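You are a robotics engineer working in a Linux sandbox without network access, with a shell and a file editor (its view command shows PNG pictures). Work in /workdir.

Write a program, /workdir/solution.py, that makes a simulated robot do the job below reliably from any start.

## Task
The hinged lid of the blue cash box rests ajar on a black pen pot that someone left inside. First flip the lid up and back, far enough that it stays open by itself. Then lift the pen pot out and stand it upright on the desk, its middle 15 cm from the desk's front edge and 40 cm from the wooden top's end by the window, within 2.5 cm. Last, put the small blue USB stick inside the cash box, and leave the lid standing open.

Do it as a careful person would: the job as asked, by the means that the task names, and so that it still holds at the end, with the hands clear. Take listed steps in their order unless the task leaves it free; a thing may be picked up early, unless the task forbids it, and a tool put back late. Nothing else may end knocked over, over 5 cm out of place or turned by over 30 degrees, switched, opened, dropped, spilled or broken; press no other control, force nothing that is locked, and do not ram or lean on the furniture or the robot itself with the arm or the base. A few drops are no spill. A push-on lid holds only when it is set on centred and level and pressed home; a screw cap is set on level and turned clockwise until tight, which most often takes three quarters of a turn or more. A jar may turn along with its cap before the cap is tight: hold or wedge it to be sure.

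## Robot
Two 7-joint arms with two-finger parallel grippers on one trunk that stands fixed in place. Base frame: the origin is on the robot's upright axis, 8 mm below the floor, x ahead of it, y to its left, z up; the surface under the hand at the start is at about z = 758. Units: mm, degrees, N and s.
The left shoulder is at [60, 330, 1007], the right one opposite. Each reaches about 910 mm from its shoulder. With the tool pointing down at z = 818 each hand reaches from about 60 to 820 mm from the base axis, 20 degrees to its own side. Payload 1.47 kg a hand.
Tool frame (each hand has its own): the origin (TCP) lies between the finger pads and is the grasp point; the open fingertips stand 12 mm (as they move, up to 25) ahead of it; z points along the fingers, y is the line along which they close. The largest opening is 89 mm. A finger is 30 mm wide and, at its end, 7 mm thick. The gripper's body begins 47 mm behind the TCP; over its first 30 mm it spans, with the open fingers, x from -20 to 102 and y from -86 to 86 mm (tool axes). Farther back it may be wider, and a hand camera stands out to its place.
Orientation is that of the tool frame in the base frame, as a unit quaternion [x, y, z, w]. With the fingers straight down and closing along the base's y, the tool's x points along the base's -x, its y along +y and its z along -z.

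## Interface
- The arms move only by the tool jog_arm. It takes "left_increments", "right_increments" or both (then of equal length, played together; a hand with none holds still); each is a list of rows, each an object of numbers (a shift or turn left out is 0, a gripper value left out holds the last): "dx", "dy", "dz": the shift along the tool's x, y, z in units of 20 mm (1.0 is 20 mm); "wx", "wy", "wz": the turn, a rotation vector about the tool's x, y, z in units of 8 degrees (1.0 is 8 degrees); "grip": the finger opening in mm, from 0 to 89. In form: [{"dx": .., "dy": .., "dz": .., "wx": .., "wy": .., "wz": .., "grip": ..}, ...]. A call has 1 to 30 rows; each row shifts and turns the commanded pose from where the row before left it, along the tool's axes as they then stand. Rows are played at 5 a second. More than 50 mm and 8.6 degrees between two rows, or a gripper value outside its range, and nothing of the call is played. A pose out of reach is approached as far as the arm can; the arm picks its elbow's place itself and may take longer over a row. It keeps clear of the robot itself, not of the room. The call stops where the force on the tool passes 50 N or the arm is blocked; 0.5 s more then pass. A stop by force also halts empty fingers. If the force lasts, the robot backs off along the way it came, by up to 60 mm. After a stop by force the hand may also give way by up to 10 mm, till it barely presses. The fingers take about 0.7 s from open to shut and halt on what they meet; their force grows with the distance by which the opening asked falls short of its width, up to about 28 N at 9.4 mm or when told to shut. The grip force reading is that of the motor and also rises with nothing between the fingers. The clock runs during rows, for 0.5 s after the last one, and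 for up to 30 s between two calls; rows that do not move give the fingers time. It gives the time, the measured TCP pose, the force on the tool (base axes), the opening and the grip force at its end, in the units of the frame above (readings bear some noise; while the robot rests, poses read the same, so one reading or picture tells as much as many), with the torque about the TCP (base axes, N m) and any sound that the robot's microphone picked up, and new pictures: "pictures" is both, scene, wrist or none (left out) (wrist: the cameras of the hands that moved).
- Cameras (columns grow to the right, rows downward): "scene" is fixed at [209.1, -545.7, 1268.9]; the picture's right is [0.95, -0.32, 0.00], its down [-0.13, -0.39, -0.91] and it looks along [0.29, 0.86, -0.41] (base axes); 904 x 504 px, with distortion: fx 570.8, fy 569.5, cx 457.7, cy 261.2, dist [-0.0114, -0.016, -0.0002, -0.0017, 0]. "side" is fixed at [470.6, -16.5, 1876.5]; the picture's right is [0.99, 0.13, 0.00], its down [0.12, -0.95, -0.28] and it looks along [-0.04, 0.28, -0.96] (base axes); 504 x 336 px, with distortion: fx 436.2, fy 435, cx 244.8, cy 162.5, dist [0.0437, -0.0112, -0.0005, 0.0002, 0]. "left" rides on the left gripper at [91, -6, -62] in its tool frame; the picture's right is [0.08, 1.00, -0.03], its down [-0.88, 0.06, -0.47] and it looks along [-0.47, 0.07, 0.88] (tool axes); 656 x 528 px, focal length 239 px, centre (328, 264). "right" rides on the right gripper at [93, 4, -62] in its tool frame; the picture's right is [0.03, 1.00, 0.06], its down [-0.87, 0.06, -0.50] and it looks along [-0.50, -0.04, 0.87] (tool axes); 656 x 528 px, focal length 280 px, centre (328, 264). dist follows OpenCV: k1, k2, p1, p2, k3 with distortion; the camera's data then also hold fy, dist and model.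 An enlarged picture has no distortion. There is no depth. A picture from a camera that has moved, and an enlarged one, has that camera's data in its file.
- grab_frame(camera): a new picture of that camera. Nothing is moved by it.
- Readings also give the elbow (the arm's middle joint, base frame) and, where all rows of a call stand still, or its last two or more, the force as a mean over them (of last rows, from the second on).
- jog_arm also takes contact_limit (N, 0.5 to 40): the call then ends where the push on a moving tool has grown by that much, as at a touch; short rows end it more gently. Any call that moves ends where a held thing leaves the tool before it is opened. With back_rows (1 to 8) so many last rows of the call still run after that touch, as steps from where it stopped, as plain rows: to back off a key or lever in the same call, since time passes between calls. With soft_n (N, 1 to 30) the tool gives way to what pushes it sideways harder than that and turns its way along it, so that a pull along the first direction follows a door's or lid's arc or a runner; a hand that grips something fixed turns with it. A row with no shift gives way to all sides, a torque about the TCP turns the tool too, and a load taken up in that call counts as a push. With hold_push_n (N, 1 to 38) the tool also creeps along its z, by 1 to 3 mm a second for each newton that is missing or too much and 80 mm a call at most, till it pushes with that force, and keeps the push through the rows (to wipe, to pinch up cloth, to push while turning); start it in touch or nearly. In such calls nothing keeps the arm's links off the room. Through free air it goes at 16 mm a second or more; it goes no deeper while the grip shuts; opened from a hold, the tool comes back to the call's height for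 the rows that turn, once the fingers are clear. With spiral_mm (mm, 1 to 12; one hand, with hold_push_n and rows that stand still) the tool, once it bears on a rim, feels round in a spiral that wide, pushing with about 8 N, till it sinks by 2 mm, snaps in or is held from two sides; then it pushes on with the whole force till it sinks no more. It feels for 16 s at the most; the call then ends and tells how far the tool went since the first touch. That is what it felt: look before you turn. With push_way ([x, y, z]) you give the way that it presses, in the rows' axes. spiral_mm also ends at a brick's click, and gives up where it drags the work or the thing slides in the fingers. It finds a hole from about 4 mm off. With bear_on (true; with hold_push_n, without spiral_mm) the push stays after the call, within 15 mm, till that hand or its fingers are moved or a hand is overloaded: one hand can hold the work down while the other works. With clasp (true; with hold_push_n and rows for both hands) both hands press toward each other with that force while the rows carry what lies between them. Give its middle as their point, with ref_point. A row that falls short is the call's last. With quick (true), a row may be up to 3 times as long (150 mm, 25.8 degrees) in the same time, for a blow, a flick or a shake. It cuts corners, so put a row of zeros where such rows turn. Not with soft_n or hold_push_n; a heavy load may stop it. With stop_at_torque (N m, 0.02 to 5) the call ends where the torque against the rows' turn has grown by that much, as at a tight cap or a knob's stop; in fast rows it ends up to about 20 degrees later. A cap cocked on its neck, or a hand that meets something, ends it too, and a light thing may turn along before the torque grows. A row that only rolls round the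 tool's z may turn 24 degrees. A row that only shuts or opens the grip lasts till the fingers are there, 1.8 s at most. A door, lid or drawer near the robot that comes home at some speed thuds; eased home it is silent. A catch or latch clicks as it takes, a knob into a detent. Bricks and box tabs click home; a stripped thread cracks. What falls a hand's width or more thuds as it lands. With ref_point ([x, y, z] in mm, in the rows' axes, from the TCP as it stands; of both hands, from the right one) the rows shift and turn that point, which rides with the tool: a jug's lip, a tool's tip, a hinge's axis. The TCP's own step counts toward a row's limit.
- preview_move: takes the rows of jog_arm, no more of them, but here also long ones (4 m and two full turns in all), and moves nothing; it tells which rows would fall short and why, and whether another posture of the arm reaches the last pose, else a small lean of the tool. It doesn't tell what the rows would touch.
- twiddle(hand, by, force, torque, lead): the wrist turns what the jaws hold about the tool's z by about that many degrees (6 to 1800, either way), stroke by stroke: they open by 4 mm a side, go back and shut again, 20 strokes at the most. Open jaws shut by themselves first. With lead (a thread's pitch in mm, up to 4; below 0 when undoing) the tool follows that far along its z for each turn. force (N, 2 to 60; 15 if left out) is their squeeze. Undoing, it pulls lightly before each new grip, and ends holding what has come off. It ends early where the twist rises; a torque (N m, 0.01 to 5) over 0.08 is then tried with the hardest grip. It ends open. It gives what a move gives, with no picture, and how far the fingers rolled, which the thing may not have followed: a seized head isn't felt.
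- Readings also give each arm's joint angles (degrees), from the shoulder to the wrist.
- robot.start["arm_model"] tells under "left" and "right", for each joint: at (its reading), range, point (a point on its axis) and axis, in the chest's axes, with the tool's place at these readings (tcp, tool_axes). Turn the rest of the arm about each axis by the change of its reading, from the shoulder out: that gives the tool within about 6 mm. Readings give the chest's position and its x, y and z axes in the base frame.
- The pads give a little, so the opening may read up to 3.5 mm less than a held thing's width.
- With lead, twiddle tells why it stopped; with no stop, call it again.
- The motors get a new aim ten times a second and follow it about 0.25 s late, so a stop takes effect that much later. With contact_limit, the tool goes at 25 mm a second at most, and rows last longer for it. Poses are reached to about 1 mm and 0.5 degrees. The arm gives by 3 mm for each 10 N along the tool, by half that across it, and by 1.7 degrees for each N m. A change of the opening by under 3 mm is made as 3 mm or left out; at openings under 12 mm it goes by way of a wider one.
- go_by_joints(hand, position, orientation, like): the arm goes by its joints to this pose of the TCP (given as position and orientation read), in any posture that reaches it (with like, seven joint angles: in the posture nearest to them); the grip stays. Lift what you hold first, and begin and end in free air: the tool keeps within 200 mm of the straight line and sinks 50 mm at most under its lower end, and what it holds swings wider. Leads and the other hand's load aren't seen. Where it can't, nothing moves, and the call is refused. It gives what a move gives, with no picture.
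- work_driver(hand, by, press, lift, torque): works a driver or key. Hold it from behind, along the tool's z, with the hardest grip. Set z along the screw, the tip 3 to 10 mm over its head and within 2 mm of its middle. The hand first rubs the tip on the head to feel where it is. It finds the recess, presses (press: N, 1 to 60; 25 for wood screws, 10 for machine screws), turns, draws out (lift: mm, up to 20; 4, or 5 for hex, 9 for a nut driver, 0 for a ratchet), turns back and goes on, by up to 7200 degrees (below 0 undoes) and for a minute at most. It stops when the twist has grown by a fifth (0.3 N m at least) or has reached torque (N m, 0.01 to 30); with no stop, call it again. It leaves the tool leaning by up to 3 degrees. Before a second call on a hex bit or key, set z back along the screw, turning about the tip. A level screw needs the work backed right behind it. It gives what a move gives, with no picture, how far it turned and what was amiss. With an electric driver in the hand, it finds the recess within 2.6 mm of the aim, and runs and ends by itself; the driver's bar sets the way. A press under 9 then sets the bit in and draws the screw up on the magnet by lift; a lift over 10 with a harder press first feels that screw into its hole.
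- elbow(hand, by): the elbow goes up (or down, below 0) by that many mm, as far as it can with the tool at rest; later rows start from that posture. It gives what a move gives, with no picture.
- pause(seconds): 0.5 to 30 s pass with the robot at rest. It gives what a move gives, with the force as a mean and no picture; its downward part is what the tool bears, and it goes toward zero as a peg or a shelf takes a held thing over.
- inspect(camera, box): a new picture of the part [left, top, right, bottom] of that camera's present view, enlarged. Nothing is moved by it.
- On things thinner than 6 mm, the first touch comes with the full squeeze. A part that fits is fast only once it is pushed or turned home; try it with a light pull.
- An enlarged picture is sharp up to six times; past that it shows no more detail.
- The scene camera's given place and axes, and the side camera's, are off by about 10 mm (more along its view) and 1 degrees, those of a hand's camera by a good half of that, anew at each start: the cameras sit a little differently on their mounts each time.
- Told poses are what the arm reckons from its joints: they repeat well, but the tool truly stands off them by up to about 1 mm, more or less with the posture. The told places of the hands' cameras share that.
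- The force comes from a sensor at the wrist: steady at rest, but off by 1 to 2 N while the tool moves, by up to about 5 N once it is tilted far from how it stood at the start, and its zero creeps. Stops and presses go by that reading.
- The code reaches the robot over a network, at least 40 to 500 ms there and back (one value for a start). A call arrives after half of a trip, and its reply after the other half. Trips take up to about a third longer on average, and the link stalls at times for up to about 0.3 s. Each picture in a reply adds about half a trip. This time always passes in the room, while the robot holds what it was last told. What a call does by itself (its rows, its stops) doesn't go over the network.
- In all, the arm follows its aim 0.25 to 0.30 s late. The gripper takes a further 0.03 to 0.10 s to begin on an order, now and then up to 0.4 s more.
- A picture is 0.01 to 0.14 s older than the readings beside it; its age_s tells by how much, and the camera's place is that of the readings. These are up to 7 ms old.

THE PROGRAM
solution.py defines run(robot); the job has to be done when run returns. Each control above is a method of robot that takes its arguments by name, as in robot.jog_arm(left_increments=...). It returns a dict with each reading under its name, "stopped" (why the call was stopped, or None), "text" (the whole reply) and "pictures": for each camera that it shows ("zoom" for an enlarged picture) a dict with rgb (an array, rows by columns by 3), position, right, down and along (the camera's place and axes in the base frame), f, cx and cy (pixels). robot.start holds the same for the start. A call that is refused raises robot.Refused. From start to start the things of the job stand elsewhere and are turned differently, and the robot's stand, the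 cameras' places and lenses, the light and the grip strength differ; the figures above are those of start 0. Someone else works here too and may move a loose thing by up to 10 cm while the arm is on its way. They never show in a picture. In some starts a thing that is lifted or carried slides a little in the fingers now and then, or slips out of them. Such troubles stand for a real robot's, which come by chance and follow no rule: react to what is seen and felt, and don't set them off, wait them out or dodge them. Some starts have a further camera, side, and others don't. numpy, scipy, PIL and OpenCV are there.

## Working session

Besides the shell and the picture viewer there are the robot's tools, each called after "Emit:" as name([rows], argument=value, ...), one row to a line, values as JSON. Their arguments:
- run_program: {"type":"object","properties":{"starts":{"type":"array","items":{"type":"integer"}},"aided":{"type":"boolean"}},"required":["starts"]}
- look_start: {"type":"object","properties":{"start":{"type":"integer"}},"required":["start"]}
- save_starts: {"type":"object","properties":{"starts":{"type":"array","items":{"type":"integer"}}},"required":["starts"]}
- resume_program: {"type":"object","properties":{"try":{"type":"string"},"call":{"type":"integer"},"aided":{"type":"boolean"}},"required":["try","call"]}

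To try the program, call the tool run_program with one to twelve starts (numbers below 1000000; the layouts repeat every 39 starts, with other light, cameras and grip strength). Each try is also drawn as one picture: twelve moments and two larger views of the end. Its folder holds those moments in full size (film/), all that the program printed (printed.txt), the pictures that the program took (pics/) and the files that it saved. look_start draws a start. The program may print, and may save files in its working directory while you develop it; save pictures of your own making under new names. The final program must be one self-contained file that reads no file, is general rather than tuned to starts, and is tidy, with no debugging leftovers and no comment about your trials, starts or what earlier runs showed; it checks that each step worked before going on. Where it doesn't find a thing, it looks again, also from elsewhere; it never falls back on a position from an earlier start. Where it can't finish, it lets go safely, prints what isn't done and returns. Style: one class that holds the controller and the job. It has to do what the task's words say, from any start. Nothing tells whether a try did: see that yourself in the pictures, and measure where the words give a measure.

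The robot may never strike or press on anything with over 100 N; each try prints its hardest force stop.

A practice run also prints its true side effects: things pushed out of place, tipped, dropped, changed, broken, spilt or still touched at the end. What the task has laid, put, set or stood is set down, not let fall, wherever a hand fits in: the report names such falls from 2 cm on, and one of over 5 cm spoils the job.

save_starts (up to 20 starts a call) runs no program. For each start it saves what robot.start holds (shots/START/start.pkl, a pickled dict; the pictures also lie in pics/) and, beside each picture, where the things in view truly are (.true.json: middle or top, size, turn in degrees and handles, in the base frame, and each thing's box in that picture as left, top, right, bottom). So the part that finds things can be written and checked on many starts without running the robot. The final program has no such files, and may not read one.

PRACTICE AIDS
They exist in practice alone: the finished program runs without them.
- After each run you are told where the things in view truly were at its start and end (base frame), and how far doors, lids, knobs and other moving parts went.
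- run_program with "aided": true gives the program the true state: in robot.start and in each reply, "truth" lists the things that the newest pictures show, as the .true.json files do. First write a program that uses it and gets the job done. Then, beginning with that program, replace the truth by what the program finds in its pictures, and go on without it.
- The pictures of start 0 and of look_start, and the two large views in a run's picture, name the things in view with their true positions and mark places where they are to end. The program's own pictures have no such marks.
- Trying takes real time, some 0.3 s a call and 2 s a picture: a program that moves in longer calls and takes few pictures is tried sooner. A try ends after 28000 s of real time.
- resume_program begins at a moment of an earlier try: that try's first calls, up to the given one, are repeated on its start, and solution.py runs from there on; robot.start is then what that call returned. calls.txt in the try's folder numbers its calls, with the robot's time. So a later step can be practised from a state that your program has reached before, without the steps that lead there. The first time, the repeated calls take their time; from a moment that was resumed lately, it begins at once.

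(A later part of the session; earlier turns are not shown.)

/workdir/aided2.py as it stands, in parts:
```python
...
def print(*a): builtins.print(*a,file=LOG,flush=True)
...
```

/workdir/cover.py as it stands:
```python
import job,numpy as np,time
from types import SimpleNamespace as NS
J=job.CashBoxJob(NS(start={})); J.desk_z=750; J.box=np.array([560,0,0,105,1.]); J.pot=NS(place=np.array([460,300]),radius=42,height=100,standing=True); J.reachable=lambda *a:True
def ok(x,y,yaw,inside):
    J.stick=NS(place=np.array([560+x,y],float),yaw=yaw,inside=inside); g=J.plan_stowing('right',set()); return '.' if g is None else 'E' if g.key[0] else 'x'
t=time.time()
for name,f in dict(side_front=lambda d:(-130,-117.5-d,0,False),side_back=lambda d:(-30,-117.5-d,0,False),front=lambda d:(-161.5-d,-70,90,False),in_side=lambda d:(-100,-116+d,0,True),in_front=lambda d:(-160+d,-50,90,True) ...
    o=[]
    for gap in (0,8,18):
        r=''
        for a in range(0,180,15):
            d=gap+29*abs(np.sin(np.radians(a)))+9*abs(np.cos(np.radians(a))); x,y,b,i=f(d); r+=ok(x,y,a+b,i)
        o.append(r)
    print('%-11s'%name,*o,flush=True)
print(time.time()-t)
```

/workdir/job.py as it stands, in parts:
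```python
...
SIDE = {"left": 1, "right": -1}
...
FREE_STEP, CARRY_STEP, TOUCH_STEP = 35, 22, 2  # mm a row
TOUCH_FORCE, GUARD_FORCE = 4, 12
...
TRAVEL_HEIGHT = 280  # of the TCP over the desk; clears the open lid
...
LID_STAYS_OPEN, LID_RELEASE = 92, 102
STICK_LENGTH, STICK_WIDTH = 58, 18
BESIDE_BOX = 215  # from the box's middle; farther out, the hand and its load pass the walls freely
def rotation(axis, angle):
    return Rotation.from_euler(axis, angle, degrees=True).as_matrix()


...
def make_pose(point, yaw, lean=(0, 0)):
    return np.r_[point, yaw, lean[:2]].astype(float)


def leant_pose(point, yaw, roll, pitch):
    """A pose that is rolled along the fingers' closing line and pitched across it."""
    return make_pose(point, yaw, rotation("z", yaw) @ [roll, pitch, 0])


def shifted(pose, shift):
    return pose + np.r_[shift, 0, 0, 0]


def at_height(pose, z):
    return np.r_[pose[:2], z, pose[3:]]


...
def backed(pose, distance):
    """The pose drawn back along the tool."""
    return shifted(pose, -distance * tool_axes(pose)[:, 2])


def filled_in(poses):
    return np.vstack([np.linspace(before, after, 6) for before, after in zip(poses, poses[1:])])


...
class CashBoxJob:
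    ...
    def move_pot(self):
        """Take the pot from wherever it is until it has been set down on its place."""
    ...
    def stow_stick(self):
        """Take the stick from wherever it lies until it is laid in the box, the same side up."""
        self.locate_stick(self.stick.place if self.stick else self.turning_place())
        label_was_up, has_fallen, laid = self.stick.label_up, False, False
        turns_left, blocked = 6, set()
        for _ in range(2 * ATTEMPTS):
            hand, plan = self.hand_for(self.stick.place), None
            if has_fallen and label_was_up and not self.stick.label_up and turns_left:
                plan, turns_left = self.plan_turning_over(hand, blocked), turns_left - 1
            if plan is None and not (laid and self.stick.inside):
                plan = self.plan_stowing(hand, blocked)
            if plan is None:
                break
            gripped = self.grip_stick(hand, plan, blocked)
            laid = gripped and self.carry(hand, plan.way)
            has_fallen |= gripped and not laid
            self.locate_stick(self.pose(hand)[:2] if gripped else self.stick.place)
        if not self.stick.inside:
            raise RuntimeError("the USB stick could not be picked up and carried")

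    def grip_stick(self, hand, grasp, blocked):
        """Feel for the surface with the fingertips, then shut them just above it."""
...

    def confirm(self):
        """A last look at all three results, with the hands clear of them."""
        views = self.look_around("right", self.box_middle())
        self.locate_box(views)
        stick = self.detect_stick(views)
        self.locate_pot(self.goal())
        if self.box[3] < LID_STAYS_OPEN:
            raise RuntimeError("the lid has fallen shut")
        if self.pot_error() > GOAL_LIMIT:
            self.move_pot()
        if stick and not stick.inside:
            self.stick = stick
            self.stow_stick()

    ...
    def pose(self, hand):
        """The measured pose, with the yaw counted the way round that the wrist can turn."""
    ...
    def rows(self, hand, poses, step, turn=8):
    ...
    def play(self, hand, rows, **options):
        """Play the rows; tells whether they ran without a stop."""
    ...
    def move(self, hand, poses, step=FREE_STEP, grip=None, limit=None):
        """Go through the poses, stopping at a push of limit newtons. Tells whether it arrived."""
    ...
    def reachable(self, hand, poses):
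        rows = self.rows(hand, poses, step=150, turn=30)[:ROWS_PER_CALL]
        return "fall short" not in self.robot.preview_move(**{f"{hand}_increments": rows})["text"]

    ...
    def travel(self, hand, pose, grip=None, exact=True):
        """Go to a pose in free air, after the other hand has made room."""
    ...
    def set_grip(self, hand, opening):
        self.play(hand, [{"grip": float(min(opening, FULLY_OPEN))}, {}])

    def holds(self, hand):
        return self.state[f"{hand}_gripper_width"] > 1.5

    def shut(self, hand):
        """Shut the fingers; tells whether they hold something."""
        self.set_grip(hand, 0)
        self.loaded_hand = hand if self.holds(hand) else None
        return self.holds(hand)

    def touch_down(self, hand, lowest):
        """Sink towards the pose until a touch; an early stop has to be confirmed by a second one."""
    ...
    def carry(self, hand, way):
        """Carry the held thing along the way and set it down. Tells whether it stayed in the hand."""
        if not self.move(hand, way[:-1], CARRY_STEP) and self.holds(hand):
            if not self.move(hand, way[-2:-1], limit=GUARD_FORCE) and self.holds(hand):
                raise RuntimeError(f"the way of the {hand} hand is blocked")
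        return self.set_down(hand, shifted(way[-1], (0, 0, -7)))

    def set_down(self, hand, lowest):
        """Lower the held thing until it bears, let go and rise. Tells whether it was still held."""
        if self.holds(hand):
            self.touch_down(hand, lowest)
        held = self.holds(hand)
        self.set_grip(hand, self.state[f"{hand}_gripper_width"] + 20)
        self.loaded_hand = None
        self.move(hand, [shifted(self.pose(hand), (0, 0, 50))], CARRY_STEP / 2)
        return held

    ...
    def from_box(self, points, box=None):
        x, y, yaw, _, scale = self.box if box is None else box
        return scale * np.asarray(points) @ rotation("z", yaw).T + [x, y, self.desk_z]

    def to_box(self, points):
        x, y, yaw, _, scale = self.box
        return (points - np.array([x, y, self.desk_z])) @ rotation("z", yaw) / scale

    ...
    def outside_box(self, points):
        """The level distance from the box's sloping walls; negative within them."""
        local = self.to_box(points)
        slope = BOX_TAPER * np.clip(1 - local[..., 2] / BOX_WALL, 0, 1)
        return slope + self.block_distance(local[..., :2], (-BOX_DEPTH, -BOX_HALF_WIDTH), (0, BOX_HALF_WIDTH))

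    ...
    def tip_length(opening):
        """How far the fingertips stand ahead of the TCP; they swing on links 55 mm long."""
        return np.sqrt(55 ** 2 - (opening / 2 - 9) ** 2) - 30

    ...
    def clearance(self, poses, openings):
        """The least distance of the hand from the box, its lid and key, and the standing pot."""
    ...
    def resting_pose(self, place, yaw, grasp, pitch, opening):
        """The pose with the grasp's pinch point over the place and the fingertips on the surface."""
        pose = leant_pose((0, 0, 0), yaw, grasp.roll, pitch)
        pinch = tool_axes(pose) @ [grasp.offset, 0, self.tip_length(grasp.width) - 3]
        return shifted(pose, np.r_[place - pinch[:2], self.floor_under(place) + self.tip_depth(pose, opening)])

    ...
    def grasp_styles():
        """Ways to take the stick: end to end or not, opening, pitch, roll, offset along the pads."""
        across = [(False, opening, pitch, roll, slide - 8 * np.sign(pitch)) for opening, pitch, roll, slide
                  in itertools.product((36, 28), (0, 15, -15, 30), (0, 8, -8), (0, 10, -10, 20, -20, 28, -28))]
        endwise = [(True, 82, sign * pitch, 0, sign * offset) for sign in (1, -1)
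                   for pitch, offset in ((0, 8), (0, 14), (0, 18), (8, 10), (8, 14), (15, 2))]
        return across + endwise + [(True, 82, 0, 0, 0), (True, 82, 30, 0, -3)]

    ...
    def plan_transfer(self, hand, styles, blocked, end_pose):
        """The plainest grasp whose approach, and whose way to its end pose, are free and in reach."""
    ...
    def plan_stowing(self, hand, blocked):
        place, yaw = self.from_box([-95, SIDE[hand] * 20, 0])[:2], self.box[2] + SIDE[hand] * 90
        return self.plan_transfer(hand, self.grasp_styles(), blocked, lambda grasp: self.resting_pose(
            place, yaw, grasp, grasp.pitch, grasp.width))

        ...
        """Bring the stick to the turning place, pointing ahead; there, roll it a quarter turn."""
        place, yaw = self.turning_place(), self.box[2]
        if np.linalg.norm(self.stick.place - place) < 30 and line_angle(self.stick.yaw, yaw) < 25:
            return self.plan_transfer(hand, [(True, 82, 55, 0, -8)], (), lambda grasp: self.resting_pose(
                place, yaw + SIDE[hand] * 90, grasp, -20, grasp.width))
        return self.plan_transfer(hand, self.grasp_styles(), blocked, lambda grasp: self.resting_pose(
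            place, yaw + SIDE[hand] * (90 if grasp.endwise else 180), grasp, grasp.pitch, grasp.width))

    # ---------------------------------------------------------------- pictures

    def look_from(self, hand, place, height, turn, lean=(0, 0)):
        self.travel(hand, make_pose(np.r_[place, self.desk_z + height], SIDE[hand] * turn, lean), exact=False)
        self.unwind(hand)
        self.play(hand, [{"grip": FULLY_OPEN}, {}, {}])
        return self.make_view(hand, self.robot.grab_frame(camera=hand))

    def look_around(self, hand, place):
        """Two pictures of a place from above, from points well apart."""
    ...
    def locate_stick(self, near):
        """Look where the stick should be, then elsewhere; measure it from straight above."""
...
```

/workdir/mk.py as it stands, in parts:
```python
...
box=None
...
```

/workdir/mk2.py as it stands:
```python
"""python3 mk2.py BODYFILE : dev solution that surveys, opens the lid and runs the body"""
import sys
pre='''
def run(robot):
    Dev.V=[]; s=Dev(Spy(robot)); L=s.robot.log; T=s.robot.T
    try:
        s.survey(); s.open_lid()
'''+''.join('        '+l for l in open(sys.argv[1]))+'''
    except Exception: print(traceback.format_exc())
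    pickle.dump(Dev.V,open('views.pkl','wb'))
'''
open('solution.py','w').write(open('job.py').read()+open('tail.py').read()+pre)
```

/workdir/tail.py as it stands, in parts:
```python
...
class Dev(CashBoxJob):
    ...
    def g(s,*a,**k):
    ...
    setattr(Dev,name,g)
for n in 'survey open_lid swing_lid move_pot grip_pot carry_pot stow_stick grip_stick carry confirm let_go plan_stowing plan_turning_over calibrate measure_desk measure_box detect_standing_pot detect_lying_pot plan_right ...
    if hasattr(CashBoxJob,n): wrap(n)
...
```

View /workdir/runs/029_start2043/film.png

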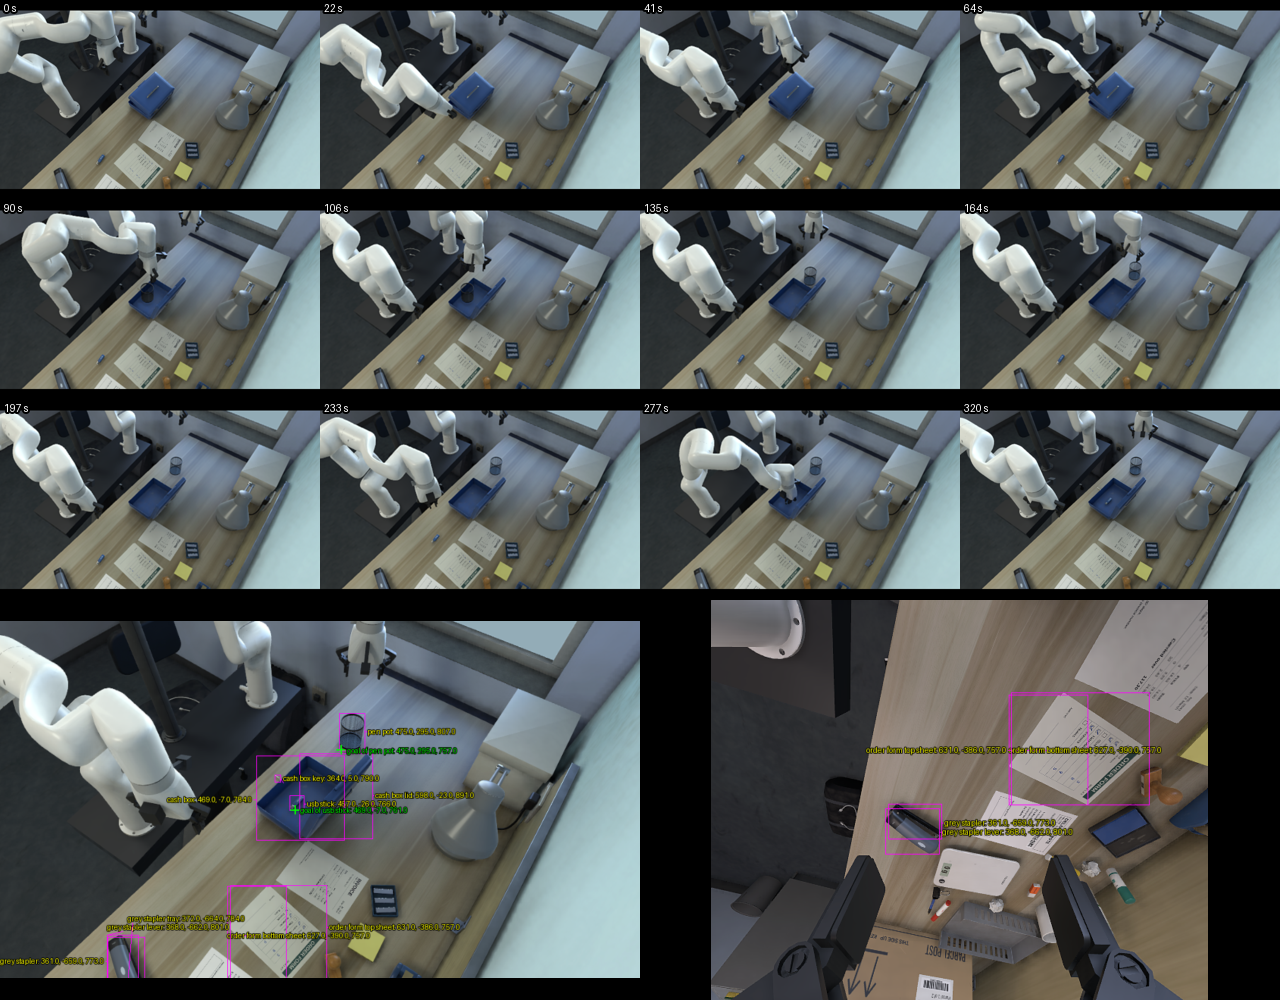

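```bash
cd /workdir && python3 - <<'E'
s=open('job.py').read()
def rep(a,b):
    global s
    assert s.count(a)==1,(a,s.count(a))
    s=s.replace(a,b)
rep("STICK_LENGTH, STICK_WIDTH = 58, 18","STICK_LENGTH, STICK_WIDTH, STICK_HEIGHT = 58, 18, 9")
rep('''            if plan is None:
                break
            gripped = self.grip_stick(hand, plan, blocked)
            laid = gripped and self.carry(hand, plan.way)
            has_fallen |= gripped and not laid
            self.locate_stick(self.pose(hand)[:2] if gripped else self.stick.place)
''','''            if plan is None and self.stick.inside:
                break
            moved = self.grip_stick(hand, plan, blocked) if plan else self.drag_stick(hand, blocked)
            laid = bool(plan) and moved and self.carry(hand, plan.way)
            may_have_rolled |= moved and not laid
            self.locate_stick(self.pose(hand)[:2] if plan and moved else self.stick.place)
''')
s=s.replace("has_fallen","may_have_rolled")
rep('''    def confirm(self):''','''    def drag_stick(self, hand, blocked):
        """Where no grasp fits, press the shut fingertips on the stick and slide it from the box."""
        top = np.r_[self.stick.place, self.desk_z + STICK_HEIGHT + 4]
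        heading = max(self.box[2] + np.arange(0, 360, 90),
                      key=lambda angle: self.outside_box(top + 30 * rotation("z", angle)[:, 0]))
        away, sideways, _ = rotation("z", heading).T
        yaw = SIDE[hand] * ((SIDE[hand] * heading + 55) % 180 + 35)
        press = backed(make_pose(top, yaw, 35 * sideways), self.tip_length(0))
        room = ((top + 30 * away)[:2] - self.desk_corner) @ self.desk_axes[:, 0]
        if room < 25 or self.outside_box(top) > 80 or self.clearance([press, backed(press, 70)], [0]) < 0:
            raise RuntimeError("the USB stick lies where the fingers cannot get at it")
        self.travel(hand, backed(press, 70), grip=0)
        self.move(hand, [backed(press, 8)], limit=TOUCH_FORCE + 2)
        self.touch_down(hand, shifted(press, (0, 0, -5)))
        slid = self.move(hand, [shifted(self.pose(hand), 30 * away - (0, 0, 1))], limit=GUARD_FORCE)
        self.move(hand, [backed(self.pose(hand), 50)], CARRY_STEP / 2)
        blocked.clear()
        return slid

    def confirm(self):''')
rep('''        self.loaded_hand = hand if self.holds(hand) else None
        return self.holds(hand)
''','''        if self.holds(hand):
            self.loaded_hand = hand
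        else:
            print(f"The {hand} hand has shut on nothing.")
        return self.holds(hand)
''')
rep('''        held = self.holds(hand)
        self.set_grip(''','''        held = self.holds(hand)
        if not held:
            print(f"The load has slipped out of the {hand} hand.")
        self.set_grip(''')
open('job.py','w').write(s)
E
sed -i "s/plan_righting_pot detect_stick/plan_righting_pot drag_stick detect_stick/" tail.py
cat > b4.txt <<'E'
s.move_pot(); h='right'; s.locate_stick(s.stick.place)
def show(t): u=T['usb stick']; print(t,s.robot.n,s.to_box(np.array(u['centre'])).round(),round(u['yaw']-s.box[2]),u['tilt'],T['cash box']['centre'])
for (x,y,a,push) in ((-110,-139,0,(0,10,0)),(-183,-85,90,(10,0,0))):
    place=s.from_box([x,y,0])[:2]
    p=s.plan_transfer(h,[q for q in s.grasp_styles() if q[0]],(),lambda g:s.resting_pose(place,s.box[2]-90-a,g,g.pitch,g.width))
    if not p: print('no plan'); continue
    s.grip_stick(h,p,set()) and s.carry(h,p.way[:-2]+[shifted(q,rotation('z',s.box[2])@push*0.5) for q in p.way[-2:]])
    s.locate_stick(place); show('placed')
    print(s.drag_stick(h,set())); s.locate_stick(place); show('dragged')
s.stow_stick(); show('end')
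E
python3 mk2.py b4.txt
```

```text
(no output)
```

Emit:
run_program(starts=[2029,2045], aided=true)

```text
start 2029: the program ran to its end; ended at 346 s after 161 calls; force stops 0; side effects: none; picture: runs/030_start2029/film.png
truly, at the start (base frame, mm): cash box lid middle [467.0, -88.0, 853.0], turned to 19.8 degrees (shut 0.0, open 105.0); pen pot middle [424.0, -85.0, 803.0], turned -94.0 degrees; left desk end top [570.0, 364.0, 748.0], turned -91.0 degrees; usb stick middle [437.0, -316.0, 752.0], turned -91.0 degrees; cash box key middle [352.0, -80.0, 780.0], turned to 0.0 degrees (shut 0.0, open 90.0); cash box middle [457.0, -87.0, 774.0], turned -94.0 degrees
truly, at the end (base frame, mm): cash box lid middle [587.0, -96.0, 882.0], turned to 105.0 degrees (shut 0.0, open 105.0); pen pot middle [446.0, 221.0, 799.0], turned -90.0 degrees; left desk end top [570.0, 364.0, 748.0], turned -91.0 degrees; usb stick middle [448.0, -106.0, 756.0], turned -4.0 degrees; cash box top [457.0, -87.0, 752.0], turned -94.0 degrees; cash box key middle [352.0, -80.0, 780.0], turned to 0.0 degrees (shut 0.0, open 90.0); cash box middle [457.0, -87.0, 774.0], turned -94.0 degrees; invoice bottom sheet middle [671.0, -257.0, 748.0], its own corners [[562.0, -190.0, 748.0], [571.0, -338.0, 748.0], [781.0, -325.0, 748.0], [771.0, -177.0, 748.0]], 100% lying open; invoice top sheet middle [674.0, -253.0, 748.0], its own corners [[567.0, -183.0, 748.0], [572.0, -331.0, 748.0], [782.0, -324.0, 748.0], [777.0, -176.0, 748.0]], 100% lying open
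truly, parts that move: cash box lid turns from 0 (shut) to 105 (open) degrees: 19.8 at the start, 19.8 to 105 on the way, 105 at the end; cash box key turns from 0 (shut) to 90 (open) degrees: 0 at the start, 0 to 0 on the way, 0 at the end; drawer key turns from 0 (shut) to 90 (open) degrees: 0 at the start, 0 to 0 on the way, 0 at the end; desk lamp switch slides from 0 (shut) to 2 (open) mm: -0 at the start, -0 to -0 on the way, -0 at the end; top drawer slides from 0 (shut) to 350 (open) mm: 0 at the start, 0 to 0 on the way, 0 at the end
placed 89 [-110. -135.    4.] 0 0 [457.0, -87.0, 774.0]
True
dragged 108 [-117. -215.    4.] -1 0 [457.0, -87.0, 774.0]
placed 125 [-180.  -86.    4.] -90 0 [457.0, -87.0, 774.0]
True
dragged 138 [-179.  -85.    4.] -90 0 [457.0, -87.0, 774.0]
end 161 [-95. -20.   8.] -1 0 [457.0, -87.0, 774.0]

start 2045: the program ran to its end; ended at 167 s after 90 calls; force stops 0; side effects: none; picture: runs/030_start2045/film.png
truly, at the start (base frame, mm): cash box lid middle [490.0, 43.0, 854.0], turned to 19.9 degrees (shut 0.0, open 105.0); pen pot middle [445.0, 52.0, 805.0], turned -101.0 degrees; left desk end top [608.0, 481.0, 748.0], turned -92.0 degrees; usb stick middle [373.0, -213.0, 753.0], turned -131.0 degrees; cash box top [480.0, 45.0, 752.0], turned -101.0 degrees; cash box key middle [376.0, 64.0, 781.0], turned to 0.0 degrees (shut 0.0, open 90.0); cash box middle [480.0, 45.0, 775.0], turned -101.0 degrees
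truly, at the end (base frame, mm): cash box lid middle [608.0, 21.0, 882.0], turned to 105.0 degrees (shut 0.0, open 105.0); pen pot middle [480.0, 342.0, 801.0], turned -99.0 degrees; left desk end top [608.0, 481.0, 748.0], turned -92.0 degrees; usb stick middle [377.0, -275.0, 753.0], turned -129.0 degrees; cash box top [480.0, 45.0, 752.0], turned -101.0 degrees; grey stapler lever middle [401.0, -636.0, 792.0], turned to -0.0 degrees (shut 0.0, open 10.0); cash box key middle [376.0, 64.0, 781.0], turned to 0.0 degrees (shut 0.0, open 90.0); order form bottom sheet middle [683.0, -332.0, 749.0], its own corners [[584.0, -249.0, 749.0], [572.0, -397.0, 749.0], [781.0, -414.0, 749.0], [794.0, -267.0, 749.0]], 100% lying open; order form top sheet middle [686.0, -328.0, 749.0], its own corners [[590.0, -243.0, 749.0], [573.0, -390.0, 749.0], [782.0, -413.0, 749.0], [798.0, -266.0, 749.0]], 100% lying open; cash box middle [480.0, 45.0, 775.0], turned -101.0 degrees; grey stapler middle [396.0, -630.0, 764.0], turned -137.0 degrees
truly, parts that move: cash box lid turns from 0 (shut) to 105 (open) degrees: 19.9 at the start, 19.9 to 105 on the way, 105 at the end; cash box key turns from 0 (shut) to 90 (open) degrees: 0 at the start, 0 to 0 on the way, 0 at the end; grey stapler lever turns from 0 (shut) to 10 (open) degrees: -0 at the start, -0 to -0 on the way, -0 at the end; grey stapler release button slides from 0 (shut) to 3 (open) mm: -0 at the start, -0 to -0 on the way, -0 at the end; grey stapler magazine turns from 0 (shut) to 6 (open) degrees: 0 at the start, 0 to 0 on the way, 0 at the end; drawer key turns from 0 (shut) to 90 (open) degrees: 0 at the start, 0 to 0 on the way, 0 at the end; top drawer slides from 0 (shut) to 350 (open) mm: 0 at the start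, 0 to 0 on the way, 0 at the end
The right hand has shut on nothing.
placed 90 [-130. -331.    6.] -119 0 [480.0, 45.0, 775.0]
Traceback (most recent call last):
  File "solution.py", line 1133, in run
    print(s.drag_stick(h,set())); s.locate_stick(place); show('dragged')
          ~~~~~~~~~~~~^^^^^^^^^
  File "solution.py", line 1102, in g
    try: r=f(s,*a,**k)
           ~^^^^^^^^^^
  File "solution.py", line 268, in drag_stick
    raise RuntimeError("the USB stick lies where the fingers cannot get at it")
RuntimeError: the USB stick lies where the fingers cannot get at it
```

```bash
cd /workdir && grep -A9 "^> drag_stick" runs/030_start2029/log.txt | cut -c1-200; grep -E "^< detect_stick" runs/030_start2029/log.txt | cut -c1-140
```

```text
> drag_stick
 #90 j r 19  t 188.2 [ 426.4 -276.   838.2] F [-1.  -0.4 -0.2] w 88.4 J [  6  -2 -14 146  47  50 -40] ez 1302  
 #91 j r 1  t 189.8 [ 425.8 -274.7  837.8] F [-1.1 -0.5 -0.4] w 0.0 J [  6  -2 -14 147  48  49 -40] ez 1302  
 #92 j r 2 6 t 193.0 [ 427.9 -240.1  787.8] F [-1.2 -0.6 -0.4] w 0.0 J [ 10   7 -10 146  60  42 -48] ez 1292  
 #93 j r 7 3 t 195.2 [ 428.1 -235.1  775.3] F [-1.2 -0.2 -0.5] w 0.0 J [ 10   9  -9 146  63  42 -51] ez 1288  
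 #94 j r 1 12 t 197.2 [ 426.3 -265.   775. ] F [-1.3 -0.2 -0.1] w 0.0 J [  7   9 -12 146  60  44 -52] ez 1288  
 #95 j r 5  t 199.0 [ 424.4 -294.2  815.6] F [-1.1 -0.2 -0.6] w 0.0 J [  4   2 -15 146  50  50 -46] ez 1298  
< drag_stick True ERR  cpu 0.0
 #96 j r 30  t 205.8 [ 416.7 -227.1 1027.5] F [ 0.1  0.1 -0.2] w 0.0 J [  26  -22   -9  128   -2   73 -121] ez 1299  
 #97 j r 1  t 206.8 [ 416.3 -224.  1027.5] F [-0.2  0.  -0.6] w 0.0 J [  27  -21   -9  128   -3   73 -125] ez 1299  
--
> drag_stick
 #126 j r 14  t 270.1 [ 306.2 -160.9  838.2] F [0.2 0.  0. ] w 88.4 J [ 19 -36  28 178 -46  14   2] ez 1272  
 #127 j r 1  t 271.6 [ 305.6 -162.4  838.5] F [-0.5  0.3  0.3] w 0.0 J [ 19 -36  27 178 -45  15   1] ez 1272  
 #128 j r 2 6 t 274.9 [ 341.2 -162.8  787.3] F [-0.1  0.5  0.7] w 0.0 J [ -32  -17   66  162 -109    6   58] ez 1293  
 #129 j r 7 3 t 277.1 [ 345.1 -164.4  779.6] F [0.3 0.6 0.4] w 0.0 J [ -33  -12   68  161 -112   12   60] ez 1298 stopped in row 7 (right hand): the force on the tool changed by as much as was asked; 
 #130 j r 1 12 t 279.1 [ 315.1 -162.3  778.1] F [-0.1  0.7  0.3] w 0.0 J [ -26  -19   67  165 -108    7   63] ez 1290  
 #131 j r 5  t 280.9 [ 285.9 -159.8  819.3] F [-0.1  0.3  0.2] w 0.0 J [ -28  -60   70  165 -107  -32   74] ez 1168  
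< drag_stick True ERR  cpu 0.0
 #132 j r 18  t 285.4 [ 346.3 -165.2 1027.5] F [ 0.1 -0.1 -0.1] w 0.0 J [ -71  -20   84  107 -160  -77   42] ez 1285  
 #133 g r 0  t 289.5 [ 346.4 -165.4 1027.7] F [ 0.2  0.3 -0.7] w 0.0 J [  45  -30  -12  134   -6   76 -109] ez 1287  
< detect_stick {'place': [437.95, -314.92], 'yaw': 89.32, 'inside': np.False_, 'label_up': np.False_} ERR [-1.1  0.9  0.3] cpu 2.1
< detect_stick {'place': [437.87, -315.53], 'yaw': 89.37, 'inside': np.False_, 'label_up': np.True_} ERR [-0.5  0.9  0.4] cpu 2.2
< detect_stick {'place': [429.51, -221.4], 'yaw': -2.27, 'inside': np.False_, 'label_up': np.True_} ERR [ 4.6 -1.1  1.7] cpu 2.2
< detect_stick {'place': [414.39, -297.69], 'yaw': -5.97, 'inside': np.False_, 'label_up': np.False_} ERR [ 1.3  1.4 -1. ] cpu 2.2
< detect_stick {'place': [414.3, -298.46], 'yaw': -5.32, 'inside': np.False_, 'label_up': np.True_} ERR [ 1.3  0.7 -0.3] cpu 2.1
< detect_stick {'place': [359.72, -165.23], 'yaw': 87.3, 'inside': np.False_, 'label_up': np.True_} ERR [-0.8  0.7  1.3] cpu 2.2
< detect_stick {'place': [360.9, -162.57], 'yaw': 86.68, 'inside': np.False_, 'label_up': np.True_} ERR [-2.5  0.7  0.7] cpu 2.3
< detect_stick {'place': [360.72, -162.75], 'yaw': 87.15, 'inside': np.False_, 'label_up': np.True_} ERR [-2.3  0.6  1.2] cpu 2.3
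< detect_stick {'place': [450.57, -102.95], 'yaw': -5.81, 'inside': np.True_, 'label_up': np.True_} ERR [ 2.3  3.2 -1.8] cpu 2.1
```

```bash
cd /workdir && cat > b5.txt <<'E'
h='right'
def show(t): s.robot.grab_frame(camera=h); u=T['usb stick']; print(t,s.robot.n,s.to_box(np.array(u['centre'])).round(),round(u['yaw']-s.box[2]),u['tilt'],s.pose(h).round(1),s.state['right_ft_force'],s.state['stopped'])
show('start'); top=np.r_[T['usb stick']['centre'][:2],s.desk_z+9]; away,side,_=rotation('z',s.box[2]+180).T
press=backed(make_pose(top+12*away,s.box[2]-180),s.tip_length(0)); print(s.clearance([press],[0]))
s.travel(h,backed(press,70),grip=0); s.move(h,[backed(press,8)],limit=6); s.touch_down(h,shifted(press,(0,0,-5))); show('touch')
s.play(h,[{},{}]+s.rows(h,[shifted(s.pose(h),25*away)],4),hold_push_n=5); show('slid')
s.move(h,[backed(s.pose(h),50)],11); show('up')
E
python3 mk.py runs/030_start2029 b5.txt
```

```text
(no output)
```

Emit:
resume_program(try="030_start2029", call=125, aided=true)

```text
start 2029: the program ran to its end; ended at 281 s after 10 calls; force stops 0; side effects: none; picture: runs/031_start2029/film.png
truly, at the start (base frame, mm): cash box lid middle [467.0, -88.0, 853.0], turned to 19.8 degrees (shut 0.0, open 105.0); pen pot middle [424.0, -85.0, 803.0], turned -94.0 degrees; left desk end top [570.0, 364.0, 748.0], turned -91.0 degrees; usb stick middle [437.0, -316.0, 752.0], turned -91.0 degrees; cash box key middle [352.0, -80.0, 780.0], turned to 0.0 degrees (shut 0.0, open 90.0); cash box middle [457.0, -87.0, 774.0], turned -94.0 degrees
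truly, at the end (base frame, mm): cash box lid middle [587.0, -96.0, 882.0], turned to 105.0 degrees (shut 0.0, open 105.0); pen pot middle [446.0, 221.0, 799.0], turned -90.0 degrees; left desk end top [570.0, 364.0, 748.0], turned -91.0 degrees; usb stick middle [335.0, -163.0, 752.0], turned -94.0 degrees; cash box top [457.0, -87.0, 752.0], turned -94.0 degrees; cash box key middle [352.0, -80.0, 780.0], turned to 0.0 degrees (shut 0.0, open 90.0); cash box middle [457.0, -87.0, 774.0], turned -94.0 degrees; invoice bottom sheet middle [671.0, -257.0, 748.0], its own corners [[562.0, -190.0, 748.0], [571.0, -338.0, 748.0], [781.0, -325.0, 748.0], [771.0, -177.0, 748.0]], 100% lying open; invoice top sheet middle [674.0, -253.0, 748.0], its own corners [[567.0, -183.0, 748.0], [572.0, -331.0, 748.0], [782.0, -324.0, 748.0], [777.0, -176.0, 748.0]], 100% lying open
truly, parts that move: cash box lid turns from 0 (shut) to 105 (open) degrees: 19.8 at the start, 19.8 to 105 on the way, 105 at the end; cash box key turns from 0 (shut) to 90 (open) degrees: 0 at the start, 0 to 0 on the way, 0 at the end; drawer key turns from 0 (shut) to 90 (open) degrees: 0 at the start, 0 to 0 on the way, 0 at the end; desk lamp switch slides from 0 (shut) to 2 (open) mm: -0 at the start, -0 to -0 on the way, -0 at the end; top drawer slides from 0 (shut) to 350 (open) mm: 0 at the start, 0 to 0 on the way, 0 at the end
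start 1 [-180.  -86.    4.] -90 0 [ 355.3 -194.8 1027.7 -114.9   -0.     0.3] [0.1, 0.2, -0.2] None
8.039324398868922
touch 6 [-180.  -86.    4.] -90 0 [ 347.8 -165.   781.2 -183.4   -0.    -0.1] [0.5, 0.1, 0.1] stopped in row 7 (right hand): the force on the tool changed by as much as was asked; the commanded pose now lies on the row's line, as far along as the tool got
slid 8 [-203.  -84.    4.] -90 0 [ 324.5 -161.7  781.  -183.4    0.2   -0.5] [1.9, 0.0, 4.4] None
up 10 [-204.  -84.    4.] -90 0 [ 321.9 -163.5  828.9 -183.4    0.2   -0. ] [0.3, -0.2, -0.6] None
```

```bash
cd /workdir && python3 - <<'E'
s=open('job.py').read()
def rep(a,b):
    global s
    assert s.count(a)==1,(a,s.count(a))
    s=s.replace(a,b)
s=s.replace("may_have_rolled","has_fallen")
rep(s[s.index("            if plan is None and self.stick.inside:"):s.index("        if not self.stick.inside:\n            raise")],
'''            if plan is None and self.stick.inside:
                return
            if plan is None:
                self.slide_stick(hand)
                blocked.clear()
            gripped = plan is not None and self.grip_stick(hand, plan, blocked)
            laid = gripped and self.carry(hand, plan.way)
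            has_fallen |= gripped and not laid
            self.locate_stick(self.pose(hand)[:2] if gripped else self.stick.place)
''')
rep(s[s.index("    def drag_stick("):s.index("    def confirm(")],
'''    def slide_stick(self, hand):
        """Where no grasp fits, press the shut fingertips on the stick and draw it from the box."""
        press, stroke = self.plan_sliding(hand)
        self.travel(hand, backed(press, 70), grip=0)
        if self.move(hand, [backed(press, 10)], limit=TOUCH_FORCE + 2):
            self.touch_down(hand, shifted(press, (0, 0, -5)))
            if self.state["stopped"]:
                rows = self.rows(hand, [shifted(self.pose(hand), stroke)], 2 * TOUCH_STEP)
                self.play(hand, [{}, {}, *rows], hold_push_n=TOUCH_FORCE + 1)
        self.move(hand, [backed(self.pose(hand), 50)], CARRY_STEP / 2)

''')
rep('''    # ---------------------------------------------------------------- pictures
''','''    def plan_sliding(self, hand):
        """The pose with the fingertips on the stick's outer half, and the stroke from the wall."""
        top = np.r_[self.stick.place, self.desk_z + STICK_HEIGHT]
        heading = max(self.box[2] + np.arange(0, 360, 90),
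                      key=lambda angle: self.outside_box(top + 25 * rotation("z", angle)[:, 0]))
        away, yaw = rotation("z", heading)[:, 0], SIDE[hand] * ((SIDE[hand] * heading - 35) % 180 + 35)
        stays_on_desk = ((top + 25 * away)[:2] - self.desk_corner) @ self.desk_axes[:, 0] > 20
        for offset, roll in itertools.product((12, 17), (0, 15, -15, 30, -30)):
            press = backed(leant_pose(top + offset * away, yaw, roll, 0), self.tip_length(0))
            approach = [at_height(backed(press, 70), self.desk_z + TRAVEL_HEIGHT), backed(press, 70), press]
            if stays_on_desk and self.clearance(filled_in(approach), [0]) > 2 and self.reachable(hand, approach):
                return press, 25 * away
        raise RuntimeError("the USB stick lies where the fingers cannot get at it")

    # ---------------------------------------------------------------- pictures
''')
open('job.py','w').write(s)
c=open('cover.py').read()
c=c.replace("J.reachable=","J.desk_corner=np.array([280,700.]); J.desk_axes=np.eye(2); J.reachable=")
c=c.replace("return '.' if g is None else 'E' if g.key[0] else 'x'","""
    if g is not None: return 'E' if g.key[0] else 'x'
    if inside: return '.'
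    for k in '123':
        try: J.stick.place=J.stick.place+J.plan_sliding('right')[1][:2]
        except RuntimeError: return '.'
        if J.plan_stowing('right',set()): return k
    return '?'""").replace("set()); \n","set())\n").replace(".items():\n    o=[]",".items():\n    if name[:3]=='in_': continue\n    o=[]")
open('cover2.py','w').write(c)
E
python3 cover2.py
```

```text
side_front  E11xxxxxxx1E EExxxxxxxxEE EExxxxxxxxEE
side_back   111xxxxxxx12 11xxxxxxxx11 EExxxxxxxx11
front       211xxxxxxx11 11xxxxxxxxx1 1Exxxxxxxxxx
58.94259810447693
```

```bash
cd /workdir && sed -i "s/drag_stick/slide_stick/" tail.py && cat > b5.txt <<'E'
def show(t): u=T['usb stick']; print(t,s.robot.n,s.to_box(np.array(u['centre'])).round(),round(u['yaw']-s.box[2]),u['tilt'])
s.robot.grab_frame(camera='right'); s.stick=SimpleNamespace(place=np.array(T['usb stick']['centre'][:2])); n=[0]; real=s.plan_stowing; cl=s.clearance
def plan(h,b):
    n[0]+=1; show('plan'); s.clearance=(lambda p,o:cl(p,o) if np.linalg.norm(p[-1][4:])>20 else -1) if n[0]==2 else cl
    return real(h,b) if n[0]>2 else None
s.plan_stowing=plan; s.stow_stick(); show('end')
E
python3 mk.py runs/030_start2029 b5.txt
```

```text
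(no output)
```

Emit:
resume_program(try="030_start2029", call=125, aided=true)

```text
start 2029: the program ran to its end; ended at 371 s after 50 calls; force stops 0; side effects: none; picture: runs/032_start2029/film.png
truly, at the start (base frame, mm): cash box lid middle [467.0, -88.0, 853.0], turned to 19.8 degrees (shut 0.0, open 105.0); pen pot middle [424.0, -85.0, 803.0], turned -94.0 degrees; left desk end top [570.0, 364.0, 748.0], turned -91.0 degrees; usb stick middle [437.0, -316.0, 752.0], turned -91.0 degrees; cash box key middle [352.0, -80.0, 780.0], turned to 0.0 degrees (shut 0.0, open 90.0); cash box middle [457.0, -87.0, 774.0], turned -94.0 degrees
truly, at the end (base frame, mm): cash box lid middle [587.0, -96.0, 882.0], turned to 105.0 degrees (shut 0.0, open 105.0); pen pot middle [446.0, 221.0, 799.0], turned -90.0 degrees; left desk end top [570.0, 364.0, 748.0], turned -91.0 degrees; usb stick middle [448.0, -107.0, 756.0], turned -94.0 degrees; cash box top [457.0, -87.0, 752.0], turned -94.0 degrees; cash box key middle [352.0, -80.0, 780.0], turned to 0.0 degrees (shut 0.0, open 90.0); cash box middle [457.0, -87.0, 774.0], turned -94.0 degrees; invoice bottom sheet middle [671.0, -257.0, 748.0], its own corners [[562.0, -190.0, 748.0], [571.0, -338.0, 748.0], [781.0, -325.0, 748.0], [771.0, -177.0, 748.0]], 100% lying open; invoice top sheet middle [674.0, -253.0, 748.0], its own corners [[567.0, -183.0, 748.0], [572.0, -331.0, 748.0], [782.0, -324.0, 748.0], [777.0, -176.0, 748.0]], 100% lying open
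truly, parts that move: cash box lid turns from 0 (shut) to 105 (open) degrees: 19.8 at the start, 19.8 to 105 on the way, 105 at the end; cash box key turns from 0 (shut) to 90 (open) degrees: 0 at the start, 0 to 0 on the way, 0 at the end
plan 7 [-180.  -86.    4.] -90 0
plan 20 [-204.  -84.    4.] -90 0
plan 33 [-227.  -85.    4.] -90 0
end 50 [-95. -21.   8.] -90 0
```

```bash
cd /workdir && cp job.py solution.py && cp job.py job_v6.py && python3 -c "import solution" && sed -n '219,290p' job.py && awk 'length>120' job.py; python3 -c "print([3900+k for k in (22,24,25,26,27,28,29,30,31,32,33,34)])"
```

```text
        self.move(POT_HAND, [above], CARRY_STEP)
        return False

    def stow_stick(self):
        """Take the stick from wherever it lies until it is laid in the box, the same side up."""
        self.locate_stick(self.stick.place if self.stick else self.turning_place())
        label_was_up, has_fallen, laid = self.stick.label_up, False, False
        turns_left, blocked = 6, set()
        for _ in range(2 * ATTEMPTS):
            hand, plan = self.hand_for(self.stick.place), None
            if has_fallen and label_was_up and not self.stick.label_up and turns_left:
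                plan, turns_left = self.plan_turning_over(hand, blocked), turns_left - 1
            if plan is None and not (laid and self.stick.inside):
                plan = self.plan_stowing(hand, blocked)
            if plan is None and self.stick.inside:
                return
            if plan is None:
                self.slide_stick(hand)
                blocked.clear()
            gripped = plan is not None and self.grip_stick(hand, plan, blocked)
            laid = gripped and self.carry(hand, plan.way)
            has_fallen |= gripped and not laid
            self.locate_stick(self.pose(hand)[:2] if gripped else self.stick.place)
        if not self.stick.inside:
            raise RuntimeError("the USB stick could not be picked up and carried")

    def grip_stick(self, hand, grasp, blocked):
        """Feel for the surface with the fingertips, then shut them just above it."""
        self.travel(hand, backed(grasp.pose, 70), grip=grasp.opening)
        self.move(hand, [backed(grasp.pose, 8)], limit=TOUCH_FORCE + 2)
        self.touch_down(hand, shifted(grasp.pose, (0, 0, -5)))
        touched = self.pose(hand)[2]
        if touched < grasp.pose[2] + 5:
            growth = self.tip_depth(grasp.pose, grasp.width) - self.tip_depth(grasp.pose, grasp.opening)
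            self.move(hand, [at_height(grasp.pose, touched + growth + 0.6)])
            if self.shut(hand):
                return True
        else:
            blocked.add(grasp.key)
        self.move(hand, [backed(grasp.pose, 70)], CARRY_STEP)
        return False

    def slide_stick(self, hand):
        """Where no grasp fits, press the shut fingertips on the stick and draw it from the box."""
        press, stroke = self.plan_sliding(hand)
        self.travel(hand, backed(press, 70), grip=0)
        if self.move(hand, [backed(press, 10)], limit=TOUCH_FORCE + 2):
            self.touch_down(hand, shifted(press, (0, 0, -5)))
            if self.state["stopped"]:
                rows = self.rows(hand, [shifted(self.pose(hand), stroke)], 2 * TOUCH_STEP)
                self.play(hand, [{}, {}, *rows], hold_push_n=TOUCH_FORCE + 1)
        self.move(hand, [backed(self.pose(hand), 50)], CARRY_STEP / 2)

    def confirm(self):
        """A last look at all three results, with the hands clear of them."""
        views = self.look_around("right", self.box_middle())
        self.locate_box(views)
        stick = self.detect_stick(views)
        self.locate_pot(self.goal())
        if self.box[3] < LID_STAYS_OPEN:
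            raise RuntimeError("the lid has fallen shut")
        if self.pot_error() > GOAL_LIMIT:
            self.move_pot()
        if stick and not stick.inside:
            self.stick = stick
            self.stow_stick()

    def let_go(self):
        """Set down whatever is held and draw both hands up."""
        try:
            if self.loaded_hand:
                self.set_down(self.loaded_hand, at_height(self.pose(self.loaded_hand), self.desk_z + 20))
[3922, 3924, 3925, 3926, 3927, 3928, 3929, 3930, 3931, 3932, 3933, 3934]
```

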